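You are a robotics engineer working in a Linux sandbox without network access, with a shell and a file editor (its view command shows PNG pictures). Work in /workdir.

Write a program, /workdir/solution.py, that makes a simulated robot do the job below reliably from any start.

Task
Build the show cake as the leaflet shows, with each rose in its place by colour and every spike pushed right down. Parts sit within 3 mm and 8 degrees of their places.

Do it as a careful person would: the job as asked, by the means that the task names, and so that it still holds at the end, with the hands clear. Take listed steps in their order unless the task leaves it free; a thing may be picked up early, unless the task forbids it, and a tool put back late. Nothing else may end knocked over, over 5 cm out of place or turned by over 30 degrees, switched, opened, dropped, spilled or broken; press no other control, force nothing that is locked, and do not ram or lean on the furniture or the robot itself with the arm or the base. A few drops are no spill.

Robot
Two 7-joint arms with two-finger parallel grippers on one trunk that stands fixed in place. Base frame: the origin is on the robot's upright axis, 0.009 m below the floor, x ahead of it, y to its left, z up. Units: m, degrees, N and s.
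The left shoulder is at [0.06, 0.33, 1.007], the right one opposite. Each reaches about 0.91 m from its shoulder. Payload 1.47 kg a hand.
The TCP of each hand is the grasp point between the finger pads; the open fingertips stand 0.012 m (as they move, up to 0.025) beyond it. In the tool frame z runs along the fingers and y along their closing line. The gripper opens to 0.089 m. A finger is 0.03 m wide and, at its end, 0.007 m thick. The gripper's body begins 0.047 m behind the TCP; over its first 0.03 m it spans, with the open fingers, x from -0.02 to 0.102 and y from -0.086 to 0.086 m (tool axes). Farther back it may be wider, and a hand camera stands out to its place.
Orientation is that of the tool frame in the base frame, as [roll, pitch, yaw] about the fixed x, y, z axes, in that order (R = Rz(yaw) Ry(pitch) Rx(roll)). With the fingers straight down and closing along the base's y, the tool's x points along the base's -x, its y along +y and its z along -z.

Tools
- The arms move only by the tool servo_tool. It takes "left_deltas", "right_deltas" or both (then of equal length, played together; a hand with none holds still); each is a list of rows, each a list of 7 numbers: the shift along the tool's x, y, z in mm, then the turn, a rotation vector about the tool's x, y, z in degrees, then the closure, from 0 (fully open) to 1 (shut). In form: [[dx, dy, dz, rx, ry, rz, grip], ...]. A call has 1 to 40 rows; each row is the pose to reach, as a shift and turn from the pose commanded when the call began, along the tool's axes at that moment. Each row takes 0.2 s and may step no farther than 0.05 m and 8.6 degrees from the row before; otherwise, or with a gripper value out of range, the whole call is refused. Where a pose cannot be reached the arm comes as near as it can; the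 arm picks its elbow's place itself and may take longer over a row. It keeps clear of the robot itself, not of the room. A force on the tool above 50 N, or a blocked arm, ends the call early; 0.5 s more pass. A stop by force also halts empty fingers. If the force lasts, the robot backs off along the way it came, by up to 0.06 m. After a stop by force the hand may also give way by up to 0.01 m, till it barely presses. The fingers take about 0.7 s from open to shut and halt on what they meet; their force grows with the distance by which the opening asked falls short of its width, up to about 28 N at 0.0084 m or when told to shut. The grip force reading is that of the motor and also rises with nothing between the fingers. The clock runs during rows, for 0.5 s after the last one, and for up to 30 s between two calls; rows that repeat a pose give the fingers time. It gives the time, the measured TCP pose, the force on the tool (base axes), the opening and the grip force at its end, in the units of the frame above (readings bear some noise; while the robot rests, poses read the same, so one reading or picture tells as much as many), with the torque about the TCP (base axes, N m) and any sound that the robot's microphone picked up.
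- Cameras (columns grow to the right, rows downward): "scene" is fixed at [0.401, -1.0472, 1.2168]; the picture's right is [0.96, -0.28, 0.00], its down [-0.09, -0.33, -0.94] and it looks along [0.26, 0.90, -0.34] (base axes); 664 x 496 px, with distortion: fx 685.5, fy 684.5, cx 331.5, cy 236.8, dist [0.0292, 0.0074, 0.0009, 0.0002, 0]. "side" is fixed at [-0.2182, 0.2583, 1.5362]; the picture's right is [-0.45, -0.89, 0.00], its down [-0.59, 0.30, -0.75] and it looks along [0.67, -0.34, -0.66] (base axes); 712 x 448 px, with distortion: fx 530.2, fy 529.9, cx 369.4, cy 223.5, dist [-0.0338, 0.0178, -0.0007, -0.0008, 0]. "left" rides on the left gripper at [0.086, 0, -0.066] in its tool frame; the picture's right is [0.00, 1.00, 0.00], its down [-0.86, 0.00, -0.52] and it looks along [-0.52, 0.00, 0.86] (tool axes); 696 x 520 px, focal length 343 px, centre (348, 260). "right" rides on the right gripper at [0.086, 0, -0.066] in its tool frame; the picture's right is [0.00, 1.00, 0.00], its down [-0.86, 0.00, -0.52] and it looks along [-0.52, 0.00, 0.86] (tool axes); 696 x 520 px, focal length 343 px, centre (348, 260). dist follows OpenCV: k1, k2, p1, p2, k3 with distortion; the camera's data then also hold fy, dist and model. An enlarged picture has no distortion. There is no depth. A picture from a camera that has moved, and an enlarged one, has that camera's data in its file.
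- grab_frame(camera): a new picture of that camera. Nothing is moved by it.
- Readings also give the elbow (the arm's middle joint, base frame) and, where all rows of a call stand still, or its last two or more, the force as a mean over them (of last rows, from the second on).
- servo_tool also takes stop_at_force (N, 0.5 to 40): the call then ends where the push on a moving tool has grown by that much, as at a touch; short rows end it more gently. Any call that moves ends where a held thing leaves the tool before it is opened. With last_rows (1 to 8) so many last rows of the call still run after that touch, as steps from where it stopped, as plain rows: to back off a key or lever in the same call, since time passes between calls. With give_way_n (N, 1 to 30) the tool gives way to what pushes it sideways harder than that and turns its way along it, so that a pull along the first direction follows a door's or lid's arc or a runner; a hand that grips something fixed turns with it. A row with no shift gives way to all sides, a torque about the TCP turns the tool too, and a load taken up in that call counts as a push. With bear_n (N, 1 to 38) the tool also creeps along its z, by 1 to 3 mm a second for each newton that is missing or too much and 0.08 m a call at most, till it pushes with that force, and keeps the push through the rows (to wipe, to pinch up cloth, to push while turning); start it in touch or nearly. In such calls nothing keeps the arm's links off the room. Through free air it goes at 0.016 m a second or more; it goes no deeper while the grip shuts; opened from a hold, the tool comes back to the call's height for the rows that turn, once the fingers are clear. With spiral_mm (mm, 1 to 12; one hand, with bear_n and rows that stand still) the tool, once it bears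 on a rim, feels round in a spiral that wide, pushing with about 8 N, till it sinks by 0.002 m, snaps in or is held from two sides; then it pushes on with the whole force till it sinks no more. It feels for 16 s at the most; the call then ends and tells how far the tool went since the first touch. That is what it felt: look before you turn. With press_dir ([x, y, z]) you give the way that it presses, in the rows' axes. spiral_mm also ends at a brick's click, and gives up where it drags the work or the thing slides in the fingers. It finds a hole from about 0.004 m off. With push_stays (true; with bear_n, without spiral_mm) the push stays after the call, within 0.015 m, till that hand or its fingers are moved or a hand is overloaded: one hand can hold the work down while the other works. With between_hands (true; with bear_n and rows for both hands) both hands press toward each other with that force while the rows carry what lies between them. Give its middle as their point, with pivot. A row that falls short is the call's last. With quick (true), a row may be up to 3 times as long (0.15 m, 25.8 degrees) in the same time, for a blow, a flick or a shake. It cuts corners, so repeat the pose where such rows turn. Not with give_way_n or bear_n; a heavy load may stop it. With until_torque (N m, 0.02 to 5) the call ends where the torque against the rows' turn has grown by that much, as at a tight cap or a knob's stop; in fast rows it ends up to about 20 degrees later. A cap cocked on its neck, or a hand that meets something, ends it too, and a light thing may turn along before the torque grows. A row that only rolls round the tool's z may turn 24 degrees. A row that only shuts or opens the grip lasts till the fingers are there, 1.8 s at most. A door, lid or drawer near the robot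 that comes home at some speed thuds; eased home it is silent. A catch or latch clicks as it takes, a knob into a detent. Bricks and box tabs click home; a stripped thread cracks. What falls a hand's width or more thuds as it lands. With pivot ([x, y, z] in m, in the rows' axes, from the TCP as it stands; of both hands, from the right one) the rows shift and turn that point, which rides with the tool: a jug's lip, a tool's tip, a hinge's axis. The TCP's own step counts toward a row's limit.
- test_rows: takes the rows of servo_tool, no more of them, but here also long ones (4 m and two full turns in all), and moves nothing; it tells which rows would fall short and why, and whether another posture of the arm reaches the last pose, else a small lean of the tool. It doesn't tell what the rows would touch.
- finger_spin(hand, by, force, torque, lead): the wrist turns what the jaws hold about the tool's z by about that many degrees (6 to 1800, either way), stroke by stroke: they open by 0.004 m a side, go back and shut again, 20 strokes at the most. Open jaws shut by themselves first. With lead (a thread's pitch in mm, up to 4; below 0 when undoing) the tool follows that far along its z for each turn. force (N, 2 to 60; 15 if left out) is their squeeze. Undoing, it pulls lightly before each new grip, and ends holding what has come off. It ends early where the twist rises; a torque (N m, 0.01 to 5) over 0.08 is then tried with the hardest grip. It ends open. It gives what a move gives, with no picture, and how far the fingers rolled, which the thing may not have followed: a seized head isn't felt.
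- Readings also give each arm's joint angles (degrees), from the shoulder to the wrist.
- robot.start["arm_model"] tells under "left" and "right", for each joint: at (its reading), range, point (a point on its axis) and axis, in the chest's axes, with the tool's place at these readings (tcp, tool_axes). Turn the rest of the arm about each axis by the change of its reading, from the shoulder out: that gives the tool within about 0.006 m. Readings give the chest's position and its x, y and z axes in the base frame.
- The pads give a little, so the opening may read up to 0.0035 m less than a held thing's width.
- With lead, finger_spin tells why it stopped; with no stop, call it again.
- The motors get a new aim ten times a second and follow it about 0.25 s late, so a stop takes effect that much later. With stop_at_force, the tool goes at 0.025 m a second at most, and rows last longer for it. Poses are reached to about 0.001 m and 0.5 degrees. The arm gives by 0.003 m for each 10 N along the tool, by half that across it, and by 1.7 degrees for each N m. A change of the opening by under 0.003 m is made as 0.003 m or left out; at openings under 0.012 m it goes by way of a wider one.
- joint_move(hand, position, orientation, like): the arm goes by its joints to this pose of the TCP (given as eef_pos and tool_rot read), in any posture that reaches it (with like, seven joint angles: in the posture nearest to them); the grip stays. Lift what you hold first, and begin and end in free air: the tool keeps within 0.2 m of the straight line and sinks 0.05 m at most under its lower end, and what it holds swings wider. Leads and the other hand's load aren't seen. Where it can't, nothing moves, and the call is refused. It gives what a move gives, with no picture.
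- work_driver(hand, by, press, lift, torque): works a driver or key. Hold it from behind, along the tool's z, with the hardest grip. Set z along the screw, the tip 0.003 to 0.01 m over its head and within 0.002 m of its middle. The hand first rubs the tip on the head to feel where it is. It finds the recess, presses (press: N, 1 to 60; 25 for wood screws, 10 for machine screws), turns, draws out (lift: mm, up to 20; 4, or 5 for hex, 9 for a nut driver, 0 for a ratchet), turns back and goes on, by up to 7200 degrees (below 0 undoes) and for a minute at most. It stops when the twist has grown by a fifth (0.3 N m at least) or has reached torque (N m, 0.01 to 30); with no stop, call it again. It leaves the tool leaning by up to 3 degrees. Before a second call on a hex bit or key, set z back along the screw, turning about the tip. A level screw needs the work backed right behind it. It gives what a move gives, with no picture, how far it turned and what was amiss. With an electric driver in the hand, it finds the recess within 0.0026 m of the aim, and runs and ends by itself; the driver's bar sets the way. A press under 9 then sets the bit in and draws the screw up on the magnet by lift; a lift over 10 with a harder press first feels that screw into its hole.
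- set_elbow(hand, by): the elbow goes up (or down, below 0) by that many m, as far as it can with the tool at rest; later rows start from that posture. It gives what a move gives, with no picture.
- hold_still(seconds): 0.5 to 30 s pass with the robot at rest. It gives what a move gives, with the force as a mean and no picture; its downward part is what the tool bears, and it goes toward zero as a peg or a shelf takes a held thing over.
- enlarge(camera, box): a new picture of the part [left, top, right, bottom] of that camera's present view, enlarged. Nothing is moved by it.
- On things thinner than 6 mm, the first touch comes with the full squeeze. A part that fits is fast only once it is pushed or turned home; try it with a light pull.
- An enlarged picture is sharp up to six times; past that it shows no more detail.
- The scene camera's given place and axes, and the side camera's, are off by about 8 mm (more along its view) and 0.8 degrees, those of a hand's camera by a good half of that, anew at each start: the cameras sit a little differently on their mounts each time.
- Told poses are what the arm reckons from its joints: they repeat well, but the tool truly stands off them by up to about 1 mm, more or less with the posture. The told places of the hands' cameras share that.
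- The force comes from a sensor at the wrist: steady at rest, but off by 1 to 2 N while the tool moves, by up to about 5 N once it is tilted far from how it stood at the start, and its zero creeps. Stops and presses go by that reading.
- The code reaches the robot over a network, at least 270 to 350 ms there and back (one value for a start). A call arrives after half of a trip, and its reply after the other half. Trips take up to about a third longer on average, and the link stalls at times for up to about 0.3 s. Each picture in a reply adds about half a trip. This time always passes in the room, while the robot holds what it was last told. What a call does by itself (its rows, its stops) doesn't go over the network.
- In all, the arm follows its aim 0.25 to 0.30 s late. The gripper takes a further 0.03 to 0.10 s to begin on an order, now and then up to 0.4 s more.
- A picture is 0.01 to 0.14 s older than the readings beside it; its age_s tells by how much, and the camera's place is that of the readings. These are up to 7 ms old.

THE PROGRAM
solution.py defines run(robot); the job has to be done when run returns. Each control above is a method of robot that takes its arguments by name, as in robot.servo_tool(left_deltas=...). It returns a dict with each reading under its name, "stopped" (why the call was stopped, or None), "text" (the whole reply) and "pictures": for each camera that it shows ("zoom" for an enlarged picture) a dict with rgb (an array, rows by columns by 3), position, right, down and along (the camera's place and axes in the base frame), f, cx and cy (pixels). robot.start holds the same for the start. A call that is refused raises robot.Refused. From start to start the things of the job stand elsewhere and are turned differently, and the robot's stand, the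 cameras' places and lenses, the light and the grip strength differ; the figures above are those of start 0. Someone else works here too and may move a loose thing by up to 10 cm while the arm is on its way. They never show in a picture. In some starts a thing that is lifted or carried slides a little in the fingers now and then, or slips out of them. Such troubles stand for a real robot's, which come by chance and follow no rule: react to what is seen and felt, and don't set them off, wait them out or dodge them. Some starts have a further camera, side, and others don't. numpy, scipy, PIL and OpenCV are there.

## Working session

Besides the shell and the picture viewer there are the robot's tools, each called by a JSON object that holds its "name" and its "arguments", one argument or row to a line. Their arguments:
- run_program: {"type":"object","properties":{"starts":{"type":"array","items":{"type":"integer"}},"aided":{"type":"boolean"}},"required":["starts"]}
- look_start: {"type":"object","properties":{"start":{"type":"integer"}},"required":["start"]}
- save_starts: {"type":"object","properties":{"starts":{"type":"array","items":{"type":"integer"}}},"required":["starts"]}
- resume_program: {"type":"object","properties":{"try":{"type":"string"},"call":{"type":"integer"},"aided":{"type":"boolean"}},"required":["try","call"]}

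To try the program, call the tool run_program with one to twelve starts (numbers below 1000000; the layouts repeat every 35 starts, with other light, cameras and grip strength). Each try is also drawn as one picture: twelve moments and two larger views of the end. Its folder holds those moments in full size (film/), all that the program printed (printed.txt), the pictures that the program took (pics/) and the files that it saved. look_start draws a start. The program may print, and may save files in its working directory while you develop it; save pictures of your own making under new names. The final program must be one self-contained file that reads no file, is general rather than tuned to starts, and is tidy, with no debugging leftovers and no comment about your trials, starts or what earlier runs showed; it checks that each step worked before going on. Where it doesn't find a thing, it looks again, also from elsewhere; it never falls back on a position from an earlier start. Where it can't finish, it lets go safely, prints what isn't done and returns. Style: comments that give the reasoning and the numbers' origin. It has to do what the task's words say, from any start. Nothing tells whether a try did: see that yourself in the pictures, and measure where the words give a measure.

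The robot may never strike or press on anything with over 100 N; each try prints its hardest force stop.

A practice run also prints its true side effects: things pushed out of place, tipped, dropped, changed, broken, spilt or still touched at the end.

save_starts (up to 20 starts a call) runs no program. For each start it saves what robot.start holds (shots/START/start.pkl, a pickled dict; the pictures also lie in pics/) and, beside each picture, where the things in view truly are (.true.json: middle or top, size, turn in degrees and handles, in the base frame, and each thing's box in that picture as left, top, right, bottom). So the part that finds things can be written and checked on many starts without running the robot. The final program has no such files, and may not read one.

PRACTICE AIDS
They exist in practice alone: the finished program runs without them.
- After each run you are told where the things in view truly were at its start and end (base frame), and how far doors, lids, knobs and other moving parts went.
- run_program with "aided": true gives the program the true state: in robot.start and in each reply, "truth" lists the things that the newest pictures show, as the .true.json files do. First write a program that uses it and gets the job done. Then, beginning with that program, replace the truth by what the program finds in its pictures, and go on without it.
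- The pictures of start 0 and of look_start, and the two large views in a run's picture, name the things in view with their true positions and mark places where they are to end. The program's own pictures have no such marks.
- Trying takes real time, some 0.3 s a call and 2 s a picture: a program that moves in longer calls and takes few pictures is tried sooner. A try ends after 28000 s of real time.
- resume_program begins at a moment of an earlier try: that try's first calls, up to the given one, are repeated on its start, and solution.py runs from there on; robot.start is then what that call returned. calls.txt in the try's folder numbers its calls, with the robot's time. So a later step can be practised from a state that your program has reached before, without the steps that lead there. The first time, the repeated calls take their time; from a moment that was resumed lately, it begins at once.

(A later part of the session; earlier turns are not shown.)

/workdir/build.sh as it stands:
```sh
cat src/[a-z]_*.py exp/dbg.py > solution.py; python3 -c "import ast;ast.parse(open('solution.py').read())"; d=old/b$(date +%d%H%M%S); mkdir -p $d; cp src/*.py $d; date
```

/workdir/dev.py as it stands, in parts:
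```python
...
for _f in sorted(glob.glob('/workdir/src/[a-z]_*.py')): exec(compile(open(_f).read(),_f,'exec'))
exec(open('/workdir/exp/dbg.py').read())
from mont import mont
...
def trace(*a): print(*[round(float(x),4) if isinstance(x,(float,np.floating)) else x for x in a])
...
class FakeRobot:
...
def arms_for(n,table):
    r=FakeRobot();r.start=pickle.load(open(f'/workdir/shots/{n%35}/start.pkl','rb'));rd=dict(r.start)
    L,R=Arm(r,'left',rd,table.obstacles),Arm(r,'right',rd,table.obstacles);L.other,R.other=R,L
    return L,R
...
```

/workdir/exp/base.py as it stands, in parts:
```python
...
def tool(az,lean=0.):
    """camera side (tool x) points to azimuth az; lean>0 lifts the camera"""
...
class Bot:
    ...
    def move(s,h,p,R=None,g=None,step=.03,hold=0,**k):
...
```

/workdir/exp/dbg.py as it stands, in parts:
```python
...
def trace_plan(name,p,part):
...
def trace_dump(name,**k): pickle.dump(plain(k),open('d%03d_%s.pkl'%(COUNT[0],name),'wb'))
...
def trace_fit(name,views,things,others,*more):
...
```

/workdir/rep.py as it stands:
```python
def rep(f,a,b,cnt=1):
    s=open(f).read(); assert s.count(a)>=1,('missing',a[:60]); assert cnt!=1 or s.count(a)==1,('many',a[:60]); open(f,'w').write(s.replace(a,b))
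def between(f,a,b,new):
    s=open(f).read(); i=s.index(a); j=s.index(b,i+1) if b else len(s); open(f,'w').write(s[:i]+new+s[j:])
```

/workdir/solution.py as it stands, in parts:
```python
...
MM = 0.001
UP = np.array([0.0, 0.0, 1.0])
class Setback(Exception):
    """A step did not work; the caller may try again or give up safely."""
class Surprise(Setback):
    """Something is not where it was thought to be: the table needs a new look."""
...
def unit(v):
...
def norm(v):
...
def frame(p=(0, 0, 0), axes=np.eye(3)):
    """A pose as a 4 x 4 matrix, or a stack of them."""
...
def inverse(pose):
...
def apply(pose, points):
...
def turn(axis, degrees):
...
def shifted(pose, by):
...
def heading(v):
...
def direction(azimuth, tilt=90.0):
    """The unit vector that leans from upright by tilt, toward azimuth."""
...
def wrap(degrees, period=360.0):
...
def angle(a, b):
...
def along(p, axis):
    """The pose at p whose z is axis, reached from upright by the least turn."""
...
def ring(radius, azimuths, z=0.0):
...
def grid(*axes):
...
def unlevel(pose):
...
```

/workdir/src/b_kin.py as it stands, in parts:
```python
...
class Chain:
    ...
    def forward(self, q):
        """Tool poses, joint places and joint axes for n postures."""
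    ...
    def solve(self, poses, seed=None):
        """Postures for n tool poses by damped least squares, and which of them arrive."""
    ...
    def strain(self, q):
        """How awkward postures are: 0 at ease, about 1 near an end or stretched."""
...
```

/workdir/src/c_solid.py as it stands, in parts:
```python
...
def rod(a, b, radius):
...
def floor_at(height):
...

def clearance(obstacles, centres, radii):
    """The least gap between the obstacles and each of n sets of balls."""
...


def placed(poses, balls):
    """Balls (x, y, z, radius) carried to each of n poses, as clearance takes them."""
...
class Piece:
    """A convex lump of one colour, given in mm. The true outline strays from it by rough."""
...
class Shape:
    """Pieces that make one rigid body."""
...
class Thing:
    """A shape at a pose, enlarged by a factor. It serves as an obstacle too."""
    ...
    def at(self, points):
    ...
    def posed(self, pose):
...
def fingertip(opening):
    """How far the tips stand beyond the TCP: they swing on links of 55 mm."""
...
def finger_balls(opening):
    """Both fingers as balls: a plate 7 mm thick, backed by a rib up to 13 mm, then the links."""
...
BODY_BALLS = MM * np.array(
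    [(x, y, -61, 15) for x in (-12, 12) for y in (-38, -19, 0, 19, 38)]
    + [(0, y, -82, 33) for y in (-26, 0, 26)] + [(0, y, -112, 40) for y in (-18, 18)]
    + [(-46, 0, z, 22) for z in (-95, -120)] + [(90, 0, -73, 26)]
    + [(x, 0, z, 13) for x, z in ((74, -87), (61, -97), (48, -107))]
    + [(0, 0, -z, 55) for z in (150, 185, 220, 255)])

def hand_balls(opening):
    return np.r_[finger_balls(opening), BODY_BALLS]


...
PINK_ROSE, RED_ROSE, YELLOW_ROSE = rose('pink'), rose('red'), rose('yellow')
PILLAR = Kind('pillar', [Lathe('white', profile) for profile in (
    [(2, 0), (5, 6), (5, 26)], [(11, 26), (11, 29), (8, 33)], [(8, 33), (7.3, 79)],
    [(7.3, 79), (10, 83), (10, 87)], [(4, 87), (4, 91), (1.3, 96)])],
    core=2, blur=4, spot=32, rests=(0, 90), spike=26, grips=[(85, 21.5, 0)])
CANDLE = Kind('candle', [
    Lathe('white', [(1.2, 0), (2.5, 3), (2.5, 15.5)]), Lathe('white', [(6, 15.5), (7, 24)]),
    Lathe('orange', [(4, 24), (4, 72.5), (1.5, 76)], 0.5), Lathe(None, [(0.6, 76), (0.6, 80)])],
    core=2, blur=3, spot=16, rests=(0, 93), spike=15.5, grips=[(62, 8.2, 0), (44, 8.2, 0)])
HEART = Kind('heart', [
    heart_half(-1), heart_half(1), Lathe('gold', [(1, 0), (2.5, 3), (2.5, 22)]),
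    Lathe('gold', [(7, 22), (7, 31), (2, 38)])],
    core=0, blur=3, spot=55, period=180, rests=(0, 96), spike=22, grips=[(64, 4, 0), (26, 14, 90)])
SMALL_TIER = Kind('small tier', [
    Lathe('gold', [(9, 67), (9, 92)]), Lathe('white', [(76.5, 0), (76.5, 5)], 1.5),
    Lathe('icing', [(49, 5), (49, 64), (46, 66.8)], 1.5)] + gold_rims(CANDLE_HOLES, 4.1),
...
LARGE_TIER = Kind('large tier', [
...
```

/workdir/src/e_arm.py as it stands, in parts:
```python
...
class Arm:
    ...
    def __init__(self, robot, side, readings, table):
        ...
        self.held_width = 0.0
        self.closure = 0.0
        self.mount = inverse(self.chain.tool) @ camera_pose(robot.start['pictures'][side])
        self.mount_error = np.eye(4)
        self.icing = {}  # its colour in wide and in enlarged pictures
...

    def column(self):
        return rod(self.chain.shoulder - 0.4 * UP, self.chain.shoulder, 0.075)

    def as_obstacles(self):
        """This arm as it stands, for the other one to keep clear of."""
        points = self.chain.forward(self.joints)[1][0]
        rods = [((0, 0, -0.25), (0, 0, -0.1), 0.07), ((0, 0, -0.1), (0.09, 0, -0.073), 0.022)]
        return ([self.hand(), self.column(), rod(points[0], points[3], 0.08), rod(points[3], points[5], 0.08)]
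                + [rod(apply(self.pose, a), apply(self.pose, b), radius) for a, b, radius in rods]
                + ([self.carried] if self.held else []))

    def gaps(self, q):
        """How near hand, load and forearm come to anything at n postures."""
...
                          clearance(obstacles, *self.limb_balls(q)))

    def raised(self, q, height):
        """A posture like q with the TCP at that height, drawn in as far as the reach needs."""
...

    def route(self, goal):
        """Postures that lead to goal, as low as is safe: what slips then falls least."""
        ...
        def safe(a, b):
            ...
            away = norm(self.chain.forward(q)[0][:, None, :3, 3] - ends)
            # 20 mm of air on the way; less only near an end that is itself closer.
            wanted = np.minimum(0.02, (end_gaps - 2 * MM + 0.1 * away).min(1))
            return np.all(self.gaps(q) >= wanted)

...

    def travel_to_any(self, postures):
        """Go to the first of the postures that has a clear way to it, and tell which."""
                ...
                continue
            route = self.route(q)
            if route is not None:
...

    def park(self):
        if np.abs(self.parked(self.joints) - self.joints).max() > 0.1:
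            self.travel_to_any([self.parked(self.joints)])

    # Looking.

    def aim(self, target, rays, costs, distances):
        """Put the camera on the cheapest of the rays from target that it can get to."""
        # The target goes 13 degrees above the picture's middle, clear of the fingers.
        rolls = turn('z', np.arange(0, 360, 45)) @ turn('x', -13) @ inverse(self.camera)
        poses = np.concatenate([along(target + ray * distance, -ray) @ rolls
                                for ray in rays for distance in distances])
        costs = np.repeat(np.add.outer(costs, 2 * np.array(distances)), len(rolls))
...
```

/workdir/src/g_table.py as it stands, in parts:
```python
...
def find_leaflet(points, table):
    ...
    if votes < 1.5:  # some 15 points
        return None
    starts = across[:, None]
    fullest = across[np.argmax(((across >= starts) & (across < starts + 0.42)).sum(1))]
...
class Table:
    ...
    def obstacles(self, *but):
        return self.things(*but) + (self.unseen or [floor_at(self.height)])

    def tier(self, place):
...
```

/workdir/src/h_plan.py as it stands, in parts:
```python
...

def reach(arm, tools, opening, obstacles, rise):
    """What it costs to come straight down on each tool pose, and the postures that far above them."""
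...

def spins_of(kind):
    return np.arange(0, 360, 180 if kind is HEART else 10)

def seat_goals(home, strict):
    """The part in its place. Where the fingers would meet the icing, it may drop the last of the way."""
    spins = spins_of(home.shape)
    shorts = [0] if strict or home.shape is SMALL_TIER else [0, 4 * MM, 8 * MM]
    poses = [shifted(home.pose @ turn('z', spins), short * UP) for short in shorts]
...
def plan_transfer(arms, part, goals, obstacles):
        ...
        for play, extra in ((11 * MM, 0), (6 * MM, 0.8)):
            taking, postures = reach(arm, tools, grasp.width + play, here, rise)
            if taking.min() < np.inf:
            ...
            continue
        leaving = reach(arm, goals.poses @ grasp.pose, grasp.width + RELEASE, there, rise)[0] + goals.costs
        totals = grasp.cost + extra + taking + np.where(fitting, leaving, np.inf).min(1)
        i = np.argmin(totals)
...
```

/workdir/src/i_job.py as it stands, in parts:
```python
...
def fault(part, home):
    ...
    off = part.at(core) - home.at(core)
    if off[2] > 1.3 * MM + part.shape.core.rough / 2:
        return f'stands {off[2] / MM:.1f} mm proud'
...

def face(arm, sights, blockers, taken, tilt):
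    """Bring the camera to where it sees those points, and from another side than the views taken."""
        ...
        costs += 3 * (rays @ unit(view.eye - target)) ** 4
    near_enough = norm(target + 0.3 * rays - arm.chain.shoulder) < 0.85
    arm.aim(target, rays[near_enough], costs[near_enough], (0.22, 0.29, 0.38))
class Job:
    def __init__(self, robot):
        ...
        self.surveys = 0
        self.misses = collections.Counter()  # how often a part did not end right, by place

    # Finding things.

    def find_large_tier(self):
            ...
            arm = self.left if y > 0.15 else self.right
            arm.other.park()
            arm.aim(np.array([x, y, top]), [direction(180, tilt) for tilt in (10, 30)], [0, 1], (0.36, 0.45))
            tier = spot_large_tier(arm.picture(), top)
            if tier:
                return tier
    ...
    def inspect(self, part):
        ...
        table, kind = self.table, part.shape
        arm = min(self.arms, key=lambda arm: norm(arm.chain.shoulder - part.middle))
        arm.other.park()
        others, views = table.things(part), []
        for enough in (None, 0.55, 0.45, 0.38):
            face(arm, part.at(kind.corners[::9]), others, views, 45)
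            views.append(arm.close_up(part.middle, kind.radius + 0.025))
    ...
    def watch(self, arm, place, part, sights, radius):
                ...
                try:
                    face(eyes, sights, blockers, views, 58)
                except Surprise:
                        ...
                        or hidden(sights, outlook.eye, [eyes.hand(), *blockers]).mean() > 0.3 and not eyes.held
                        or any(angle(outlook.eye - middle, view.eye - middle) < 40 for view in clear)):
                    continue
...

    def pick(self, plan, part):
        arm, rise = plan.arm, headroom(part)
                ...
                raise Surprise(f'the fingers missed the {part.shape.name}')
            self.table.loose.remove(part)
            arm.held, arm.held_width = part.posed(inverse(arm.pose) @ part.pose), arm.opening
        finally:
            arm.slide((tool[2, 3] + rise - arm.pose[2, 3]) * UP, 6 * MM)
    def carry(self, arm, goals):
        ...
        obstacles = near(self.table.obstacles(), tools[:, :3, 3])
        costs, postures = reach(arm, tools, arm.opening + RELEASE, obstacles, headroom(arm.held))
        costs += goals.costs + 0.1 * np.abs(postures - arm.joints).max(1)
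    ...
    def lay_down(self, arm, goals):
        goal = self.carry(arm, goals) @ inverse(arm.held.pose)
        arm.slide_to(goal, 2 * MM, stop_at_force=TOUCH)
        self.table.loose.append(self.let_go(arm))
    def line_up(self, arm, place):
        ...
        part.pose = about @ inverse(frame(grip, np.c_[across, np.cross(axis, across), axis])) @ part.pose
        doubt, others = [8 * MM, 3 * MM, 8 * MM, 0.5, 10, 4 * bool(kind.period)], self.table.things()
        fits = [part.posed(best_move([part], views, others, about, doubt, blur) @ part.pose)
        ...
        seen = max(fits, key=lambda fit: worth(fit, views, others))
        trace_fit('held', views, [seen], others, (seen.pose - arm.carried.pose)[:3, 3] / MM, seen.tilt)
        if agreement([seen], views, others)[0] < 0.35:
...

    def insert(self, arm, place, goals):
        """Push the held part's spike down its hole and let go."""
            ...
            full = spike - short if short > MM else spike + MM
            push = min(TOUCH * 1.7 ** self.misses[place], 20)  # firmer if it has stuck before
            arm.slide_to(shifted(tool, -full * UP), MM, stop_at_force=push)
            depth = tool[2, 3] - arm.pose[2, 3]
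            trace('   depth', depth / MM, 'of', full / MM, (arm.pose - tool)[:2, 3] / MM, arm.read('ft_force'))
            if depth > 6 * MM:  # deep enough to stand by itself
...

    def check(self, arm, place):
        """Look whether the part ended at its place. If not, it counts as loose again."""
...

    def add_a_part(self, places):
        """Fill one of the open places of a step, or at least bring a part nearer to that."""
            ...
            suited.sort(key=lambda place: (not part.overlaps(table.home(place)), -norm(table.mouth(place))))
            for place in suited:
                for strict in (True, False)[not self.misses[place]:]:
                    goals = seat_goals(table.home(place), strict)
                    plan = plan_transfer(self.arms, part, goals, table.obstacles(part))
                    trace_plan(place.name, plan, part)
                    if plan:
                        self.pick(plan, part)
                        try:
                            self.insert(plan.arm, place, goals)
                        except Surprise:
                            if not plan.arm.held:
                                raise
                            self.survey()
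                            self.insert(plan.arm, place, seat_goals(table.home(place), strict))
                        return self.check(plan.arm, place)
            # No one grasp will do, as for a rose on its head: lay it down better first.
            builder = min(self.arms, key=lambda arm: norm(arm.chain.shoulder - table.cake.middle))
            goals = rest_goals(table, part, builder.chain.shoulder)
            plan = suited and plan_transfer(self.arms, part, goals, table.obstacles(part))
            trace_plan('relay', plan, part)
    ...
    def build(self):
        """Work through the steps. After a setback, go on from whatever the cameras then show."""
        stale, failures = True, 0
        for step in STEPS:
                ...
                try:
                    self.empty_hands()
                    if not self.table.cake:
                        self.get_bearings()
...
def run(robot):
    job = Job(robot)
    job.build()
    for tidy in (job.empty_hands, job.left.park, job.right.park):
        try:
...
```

```bash
cd /workdir && cat > e1.py <<'E'
from rep import *
f='src/c_solid.py'
rep(f,'''def hand_balls(opening):
    return np.r_[finger_balls(opening), BODY_BALLS]
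''','''def hand_balls(*openings):
    return np.concatenate([*map(finger_balls, openings), BODY_BALLS])
''')
rep(f,'''def clearance(''','''def padded(obstacle, by):
    return lambda p: obstacle(p) - by


def clearance(''')
f='src/g_table.py'
rep(f,'''        return self.things(*but) + (self.unseen or [floor_at(self.height)])
''','''        # The slender parts can lean a little in their holes.
        things = [padded(thing, 1.5 * MM * (thing.shape in (CANDLE, HEART))) for thing in self.things(*but)]
        return things + (self.unseen or [floor_at(self.height)])
''')
f='src/e_arm.py'
rep(f,"        self.closure = 0.0\n","        self.closure = 0.0\n        self.failed_poses = []  # of the tool: other ways are tried before these again\n")
between(f,"    def column(","    def gaps(",'''    def column(self):
        return rod(self.chain.shoulder - 0.4 * UP, self.chain.shoulder, 0.075)

    def links(self, q):
        """This arm at a posture, for the other one to keep clear of."""
        (pose,), (points,), _ = self.chain.forward(q)
        rods = [((0, 0, -0.25), (0, 0, -0.1), 0.07), ((0, 0, -0.1), (0.09, 0, -0.073), 0.022)]
        return ([self.column(), rod(points[0], points[3], 0.08), rod(points[3], points[5], 0.08)]
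                + [rod(apply(pose, a), apply(pose, b), radius) for a, b, radius in rods])

''')
rep(f,"        obstacles = [*self.table.obstacles(), *self.other.as_obstacles(), self.column()]\n",
'''        other = self.other
        obstacles = [*self.table.obstacles(), self.column(), *other.links(other.joints), other.hand()]
        if other.held:
            obstacles.append(other.carried)
''')
rep(f,"    def route(self, goal):","    def route(self, goal, air):")
rep(f,'''            # 20 mm of air on the way; less only near an end that is itself closer.
            wanted = np.minimum(0.02, (end_gaps - 2 * MM + 0.1 * away).min(1))
''','''            # Less air will do only near an end that is itself closer to something.
            wanted = np.minimum(air, (end_gaps - 2 * MM + 0.1 * away).min(1))
''')
rep(f,"def travel_to_any(self, postures):","def travel_to_any(self, postures, air=0.02):")
rep(f,"route = self.route(q)","route = self.route(q, air)")
between(f,"    def park(self)","    # Looking",'''    def park(self):
        """Get out of the way. Where the other arm bars that, it goes first; at worst, less air will do."""
        for air, arm in itertools.product((0.02, 0.02, 0.01, 0.002), (self, self.other)):
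            goal = arm.parked(arm.joints)
            route = arm.route(goal, air) if np.abs(goal - arm.joints).max() > 0.1 else []
            for stop in route or []:
                arm.swing_to(stop)
            if arm is self and route is not None:
                return
        raise Setback(f'the {self.side} arm finds no way out')

''')
rep(f,"def travel_to_any(self, postures, air=0.02):","def travel_to_any(self, postures):")
rep(f,"route = self.route(q, air)","route = self.route(q, 0.02)")

f='src/h_plan.py'
between(f,"def reach(","def spins_of",'''def reach(arm, tools, openings, obstacles, rise):
    """What it costs to come straight down on each tool pose, and the postures that far above them."""
    costs, postures = np.full(len(tools), np.inf), np.zeros((len(tools), 7))
    balls, gaps = hand_balls(*openings), np.ones(len(tools))
    left = np.flatnonzero(tools[:, 2, 2] < -0.05)
    for height, obstacle in itertools.product(np.linspace(0, rise, 4), obstacles):
        gaps[left] = np.minimum(gaps[left], clearance([obstacle], *placed(shifted(tools[left], height * UP), balls)))
        left = left[gaps[left] > 1.2 * MM]
        if not len(left):
            return costs, postures
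    tools, gaps = tools[left], gaps[left]
    low, arrived = arm.chain.solve(tools)
    high, risen = arm.chain.solve(shifted(tools, rise * UP), low)
    robot = [arm.column(), *arm.other.links(arm.other.parked(arm.other.joints))]
    clear = np.minimum(clearance(obstacles + robot, *arm.limb_balls(low)),
                       clearance(robot, *placed(tools, balls))) > 0.025
    smooth = np.abs(high - low).max(1) < 0.5
    effort = (np.maximum(arm.chain.strain(low), arm.chain.strain(high))
              + np.clip(1 - gaps / (6 * MM), 0, 1) ** 2 + (angle(tools[:, :3, 2], -UP) / 100) ** 2)
    for failed in arm.failed_poses:
        effort += 2 * (norm((tools - failed)[:, :3].transpose(0, 2, 1)) < [0.6, 0.6, 0.6, 0.02]).all(1)
    costs[left], postures[left] = np.where(arrived & risen & clear & smooth, effort, np.inf), high
    return costs, postures


''')
rep(f,"reach(arm, tools, grasp.width + play, here","reach(arm, tools, (grasp.width, grasp.width + play), here")
rep(f,"        leaving = reach(arm, goals.poses @ grasp.pose, grasp.width + RELEASE, there, rise)[0] + goals.costs\n",
 "        openings = grasp.width, grasp.width + RELEASE\n        leaving = reach(arm, goals.poses @ grasp.pose, openings, there, rise)[0] + goals.costs\n")
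rep(f,"def seat_goals(home, strict):","def seat_goals(home):")
rep(f,"[0] if strict or home.shape is SMALL_TIER else","[0] if home.shape is SMALL_TIER else")
open(f,'a').write('''def plan_press(arms, part, obstacles):
    """The best way to set the shut fingertips on a part's top, or None."""
    top = part.at(part.shape.corners[:, 2].max() * UP)
    # With the flat of one tip, or leaning and with its lower end.
    ways = [(0, 0), (0, 9), (0, -9)] + [(side * lean, side * 11) for side in (-1, 1) for lean in (12, 24)]
    tools = np.concatenate([frame(top) @ turn('z', spins_of(PILLAR)) @ turn('y', 180 + lean)
                            @ frame((-x * MM, 2 * MM, -fingertip(0))) for lean, x in ways])
    plans = []
    for arm in arms:
        costs, postures = reach(arm, tools, [0], near(obstacles, top), headroom(part))
        costs += np.repeat([abs(x) / 30 + abs(lean) / 20 for lean, x in ways], len(tools) // len(ways))
        i = np.argmin(costs)
        plans.append(Plan(costs[i], arm, None, tools[i], postures[i], 0))
    best = min(plans, key=lambda plan: plan.cost)
    return best if best.cost < np.inf else None


''')

f='src/i_job.py'
between(f,"def face(","    near_enough",'''def face(arm, sights, blockers, shunned, tilt):
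    """Bring the camera to where it sees those points, best square to the shunned directions."""
    target = sights.mean(0)
    ways = grid(np.arange(0, 360, 15), (20, 35, 50, 62, 72))
    rays = np.array([direction(*way) for way in ways])
    costs = ((ways[:, 1] - tilt) / 25) ** 2
    costs += [6 * hidden(sights, target + 0.3 * ray, blockers, 2 * MM).mean() for ray in rays]
    for other in shunned:
        costs += 2.5 * np.cos(np.radians(ways[:, 0] - heading(other))) ** 4 + np.maximum(rays @ unit(other), 0) ** 8
''')
rep(f,"face(arm, part.at(kind.corners[::9]), others, views, 45)","face(arm, part.at(kind.corners[::9]), others, [view.eye - part.middle for view in views], 45)")
rep(f,"face(eyes, sights, blockers, views, 58)","face(eyes, sights, blockers, [view.eye - middle for view in views], 55)")
rep(f,"or any(angle(outlook.eye - middle, view.eye - middle) < 40 for view in clear)):",
 "or any(abs(wrap(heading(outlook.eye - middle) - heading(view.eye - middle), 180)) < 30\n                               for view in clear)):")
rep(f,'''        arm.other.park()
        arm.set_opening(plan.opening)
        arm.travel_to_any([plan.posture])
        # A last look''','''        self.approach(plan)
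        # A last look''')
rep(f,'''    def pick(self''','''    def approach(self, plan):
        plan.arm.failed_poses.append(plan.tool)  # until it has worked
        plan.arm.other.park()
        plan.arm.set_opening(plan.opening)
        plan.arm.travel_to_any([plan.posture])

    def pick(self''')
rep(f,"            self.table.loose.remove(part)\n            arm.held,","            self.table.loose.remove(part)\n            arm.failed_poses.pop()\n            arm.held,")
rep(f,"reach(arm, tools, arm.opening + RELEASE, obstacles","reach(arm, tools, (arm.opening, arm.opening + RELEASE), obstacles")
between(f,"        doubt, others = [8 * MM","        trace_fit('held'",'''        others = self.table.things()

        def fitted(shift, lean, blur):
            doubt = [shift, min(shift, 3 * MM), shift, 0.4, lean, min(lean, 4) * bool(kind.period)]
            fit = part.posed(best_move([part], views, others, about, doubt, blur) @ part.pose)
            return worth(fit, views, others), fit

        # Noise can pass for a small tilt, so a slide counts only if it fits clearly better.
        merit, seen = fitted(MM, 0.4, 1.5 * MM)
        slid = max((fitted(8 * MM, 10, blur) for blur in (2 * MM, 4 * MM, 8 * MM)), key=lambda pair: pair[0])
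        trace('   slid?', merit, slid[0], (slid[1].pose - seen.pose)[:3, 3] / MM, slid[1].tilt)
        if slid[0] > merit + 0.04 * agreement([seen], views, others)[1]:
            seen = slid[1]
''')
between(f,"            push = min(TOUCH","            trace('   depth'",'''            for push in (TOUCH, 2 * TOUCH):  # firmer only once the spike is surely in its hole
                arm.slide_to(shifted(tool, -full * UP), MM, stop_at_force=push)
                depth = tool[2, 3] - arm.pose[2, 3]
                if not 6 * MM < depth < full - 2.5 * MM:
                    break
''')
between(f,"    def check(","    def add_a_part",'''    def press(self, part, force):
        """Push a part down that sticks in its hole. Pulled out again, it could lift its tier along."""
        plan = plan_press(self.arms, part, self.table.obstacles())
        if not plan:
            raise Surprise(f'no hand can press on the {part.shape.name}')
        self.table.loose.append(part)
        plan.arm.park()  # its open fingers may still stand round something
        self.approach(plan)
        self.table.loose.remove(part)
        above = plan.arm.pose
        plan.arm.slide_to(shifted(plan.tool, 3 * MM * UP), 4 * MM, stop_at_force=TOUCH)
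        plan.arm.slide(-(part.size * part.shape.spike + 5 * MM) * UP, MM, stop_at_force=force)
        trace('pressed', (plan.arm.pose - plan.tool)[:3, 3] / MM)
        plan.arm.slide_to(above, 6 * MM)
        return plan.arm

    def check(self, arm, place):
        """Look whether the part ended at its place, and press it home if it stands proud."""
        home, others, kind = self.table.home(place), self.table.things(), place.kind
        sights = home.at(kind.corners[:, 2].max() * UP + ring(0.012, range(0, 360, 60), 2 * MM))
        for force in (6, 12, 20, None):
            views = self.watch(arm, place, home, sights, max(0.075, 2 * kind.radius) * 1.1)
            fits = [refined(home.posed(shifted(home.pose, up * UP)), views, others, 3 * MM,
                            lean=3 if kind.radius > 0.03 else 0.5) for up in np.arange(0, kind.spike, 7 * MM)]
            seen = max(fits, key=lambda fit: agreement([fit], views, others)[0])
            trace_fit('check', views, [seen], others, (seen.middle - home.middle) / MM, seen.tilt, unlevel(inverse(home.pose) @ seen.pose)[3])
            if agreement([seen], views, others)[0] < 0.33:
                raise Surprise(f'{place.name} is not in its place')
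            wrong = fault(seen, home)
            if not wrong:
                self.table.seated[place] = straightened(seen) if place is TIER_PLACE else home
                return
            if wrong != 'stands proud' or place is TIER_PLACE or not force:
                break
            arm = self.press(seen, force)
        self.table.loose.append(seen)
        raise Setback(f'{place.name} {wrong}')

''')
between(f,"    if off[2] > 1.3","    return None\n",'''    if norm(off[:2]) > 2.6 * MM + 0.2 * max(off[2], 0) or part.tilt > 6:
        return 'stands askew'
    if period and abs(wrap(heading(part.pose[:3, 0]) - heading(home.pose[:3, 0]), period)) > 5:
        return 'is turned'
    if off[2] > 1.5 * MM + part.shape.core.rough / 3:
        return 'stands proud'
''')
between(f,"            for place in suited:","            # No one grasp",'''            for place in suited:
                if not fault(part, table.home(place)):  # it slipped out of the fingers over its hole
                    table.loose.remove(part)
                    return self.check(self.nearest_arm(part), place)
                plan = plan_transfer(self.arms, part, seat_goals(table.home(place)), table.obstacles(part))
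                trace_plan(place.name, plan, part)
                if plan:
                    self.pick(plan, part)
                    try:
                        self.insert(plan.arm, place)
                    except Surprise:
                        if not plan.arm.held:
                            raise
                        self.survey()
                        self.insert(plan.arm, place)
                    return self.check(plan.arm, place)
''')
rep(f,"def insert(self, arm, place, goals):","def insert(self, arm, place):")
rep(f,"goal = self.carry(arm, goals)\n                short","goal = self.carry(arm, seat_goals(home))\n                short")
rep(f,"        arm = min(self.arms, key=lambda arm: norm(arm.chain.shoulder - part.middle))\n","        arm = self.nearest_arm(part)\n")
rep(f,'''            builder = min(self.arms, key=lambda arm: norm(arm.chain.shoulder - table.cake.middle))
            goals = rest_goals(table, part, builder.chain.shoulder)
''','''            goals = rest_goals(table, part, self.nearest_arm(table.cake).chain.shoulder)
''')
between(f,"        self.misses = coll","    # Finding things",'''
    def nearest_arm(self, thing):
        return min(self.arms, key=lambda arm: norm(arm.chain.shoulder - thing.middle))

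''')
rep(f,"                try:\n                    self.empty_hands()","                trace_state(self)\n                try:\n                    self.empty_hands()")
rep(f,"    job = Job(robot)\n","    job = Job(robot)\n    trace_resume(job)\n")
rep(f,"stale, failures = True, 0","stale, failures = not self.table.loose, 0")
open('exp/dbg.py','a').write('''STATE=None
def trace_state(job):
    T=job.table;trace('state @%d'%COUNT[0])
    trace_dump('state',arms=[dict(mount_error=a.mount_error,icing=a.icing,closure=a.closure,held=a.held,held_width=a.held_width) for a in job.arms],
       table=dict(cake=T.cake,loose=T.loose,leaflet=T.leaflet,print_marks=T.print_marks),seated={p.name:t for p,t in T.seated.items()},count=COUNT[0],
       readings={k:v for k,v in job.left.readings.items() if k!='pictures'},mounts={a.side:dict(a.robot.start['pictures'][a.side],rgb=np.zeros(a.robot.start['pictures'][a.side]['rgb'].shape[:2]+(0,),np.uint8)) for a in job.arms})
def load_state(job,S):
    K={k.name:k for k in (PINK_ROSE,RED_ROSE,YELLOW_ROSE,PILLAR,CANDLE,HEART,SMALL_TIER,LARGE_TIER,BLOCK,RACK)}
    def un(x):
        if isinstance(x,tuple) and x and x[0]=='THING': return Thing(K[x[1]] if isinstance(x[1],str) else Shape([Piece(None,c/MM) for c in x[1]]),x[2],x[3])
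        if isinstance(x,dict):return {k:un(v) for k,v in x.items()}
        if isinstance(x,list):return [un(v) for v in x]
        return x
    S=un(S)
    for a,d in zip(job.arms,S['arms']): a.__dict__.update(d)
    job.table.__dict__.update(S['table']);job.table.unseen=[];job.table.seated={p:S['seated'][p.name] for p in PLACES if p.name in S['seated']};COUNT[0]=S['count']
def trace_resume(job):
    if STATE:
        import base64;load_state(job,pickle.loads(base64.b64decode(STATE)))
''')
open('dev.py','a').write('''def job_at(d,call):
    S=pickle.load(open('runs/%s/d%03d_state.pkl'%(d,call),'rb'));r=FakeRobot();r.start=dict(S['readings'],pictures=S['mounts'])
    job=Job(r);load_state(job,S);return job
''')
rep('dev.py',"rd,table.obstacles),Arm(r,'right',rd,table.obstacles)","rd,table),Arm(r,'right',rd,table)")
E
python3 e1.py; sh build.sh; cat > resume.sh <<'E'
# usage: sh resume.sh 010_start0 123
sh build.sh; echo "STATE='$(base64 -w0 runs/$1/d$2_state.pkl)'" >> solution.py
E
cat > lg.sh <<'E'
# usage: sh lg.sh RUN [extra exclude]
grep -v "^      #\|^   spot\|^   redness\|anchor\|above\|^found\|^state\|^last\|slid?\|${2:-zzzz}" runs/$1/log.txt | cut -c1-150 | uniq
E
timeout 550 python3 t.py 2 11 13
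```

```text
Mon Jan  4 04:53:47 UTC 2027
2 t 8 block err [array([ 3.094,  0.348,  0.   , -0.277])] missing []Traceback (most recent call last):
  File "/workdir/t.py", line 13, in <module>
    p=plan_transfer(A,c[0],seat_goals(T.home(pl),False),T.obstacles(c[0]));out.append(pl.kind.name[:3]+'%d '%c[0].tilt+gdesc(p,c[0]))
                           ~~~~~~~~~~^^^^^^^^^^^^^^^^^^
TypeError: seat_goals() takes 1 positional argument but 2 were given
```

```bash
cd /workdir && cat > e1.py <<'E'
from rep import *
f='src/e_arm.py'
between(f,"    def gaps(","    def raised",'''    def obstacles(self):
        other = self.other
        return [*self.table.obstacles(), self.column(), *other.links(other.joints), other.hand(),
                *([other.carried] if other.held else [])]

    def gaps(self, q):
        """How near hand, load and forearm come to anything at n postures."""
        obstacles = self.obstacles()
        return np.minimum(clearance(obstacles, *placed(self.chain.forward(q)[0], self.balls())),
                          clearance(obstacles, *self.limb_balls(q)))

''')
rep(f,'''    # Looking.
''','''    def get_ready(self, opening):
        """Have the table to itself, and set the empty fingers where they have room to move."""
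        self.other.park()
        sweep = hand_balls(*np.linspace(self.opening, opening, 6))
        if clearance(self.obstacles(), *placed(self.pose, sweep))[0] < 8 * MM:
            self.park()
        self.set_opening(opening)

    # Looking.
''')
f='src/i_job.py'
rep(f,'''            arm.other.park()
            arm.set_opening(FULL_OPENING)
''','''            arm.get_ready(FULL_OPENING)
''')
rep(f,'''        plan.arm.other.park()
        plan.arm.set_opening(plan.opening)
''','''        plan.arm.get_ready(plan.opening)
''')
rep(f,"        plan.arm.park()  # its open fingers may still stand round something\n","")
rep('t.py',",False)",")")
E
python3 e1.py; sh build.sh; timeout 550 python3 t.py 2 11 13 17
```

```text
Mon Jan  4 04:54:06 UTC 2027
2 t 8 block err [array([ 3.094,  0.348,  0.   , -0.277])] missing []
    pin9 r 1.1 b12 lean2 | red61 r 2.2 b24 lean37 | yel4 r 1.1 b0 lean4 | red60 r 2.6 b0 lean60 | pin5 r 1.1 b0 lean5 | pil0 r 0.2 b24 lean23 | pil0 l 0.2 b12 lean12 | pil0 l 0.0 b0 lean0 | pil1 l 0.3 b12 lean10 | sma1 r 0.1 b0 lean1 | hea4 l 0.7 b36 lean37 | can1 r 0.8 b0 lean1 | can1 r 0.0 b0 lean1 | can2 r 0.8 b0 lean2 | can2 r 0.0 b0 lean2 27
11 t 7 block err [array([-0.843, -0.941, -0.   ,  0.158])] missing []
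    pin3 r 0.6 b0 lean3 | red3 r 0.8 b0 lean3 | yel4 r 0.6 b0 lean4 | red132 NONE>r 3.4 b84 lean48 | pin62 r 1.7 b12 lean50 | pil0 l 0.1 b12 lean11 | pil1 l 0.2 b0 lean1 | pil3 l 0.0 b0 lean3 | pil3 l 0.0 b0 lean3 | sma2 l 0.1 b0 lean2 | hea4 l 0.0 b0 lean4 | can2 r 0.8 b0 lean2 | can2 r 0.1 b12 lean9 | can3 r 1.4 b0 lean3 | can1 r 0.0 b0 lean1 40
13 t 21 block err [array([  2.412,   0.239,   0.   , 177.783])] missing []
    pin3 r 1.0 b0 lean3 | red6 r 0.7 b0 lean6 | yel4 r 0.7 b0 lean4 | red2 r 0.5 b0 lean2 | pin4 r 0.6 b0 lean4 | pil1 l 0.0 b0 lean1 | pil2 l 0.0 b0 lean2 | pil1 l 0.0 b0 lean1 | pil0 l 0.0 b0 lean0 | sma1 l 0.1 b0 lean1 | hea1 l 0.0 b0 lean1 | can0 r 0.6 b0 lean0 | can1 r 0.0 b0 lean1 | can1 r 0.6 b0 lean1 | can1 r 0.0 b0 lean1 13
17 t 17 block err [array([ 2.134, -0.504,  0.   , -0.277])] missing ['pink rose', 'yellow rose']
    pin3 r 0.6 b0 lean3 | red5 r 0.6 b0 lean5 | red60 l 2.5 b36 lean27 | pil0 r 0.0 b0 lean0 | pil0 r 0.0 b0 lean0 | pil0 l 0.0 b0 lean0 | pil0 r 0.1 b12 lean11 | sma0 r 0.1 b0 lean0 | hea2 r 0.5 b24 lean24 | can2 r 0.7 b0 lean2 | can2 r 0.0 b0 lean2 | can2 r 0.7 b0 lean2 | can2 r 0.0 b0 lean2 14
```

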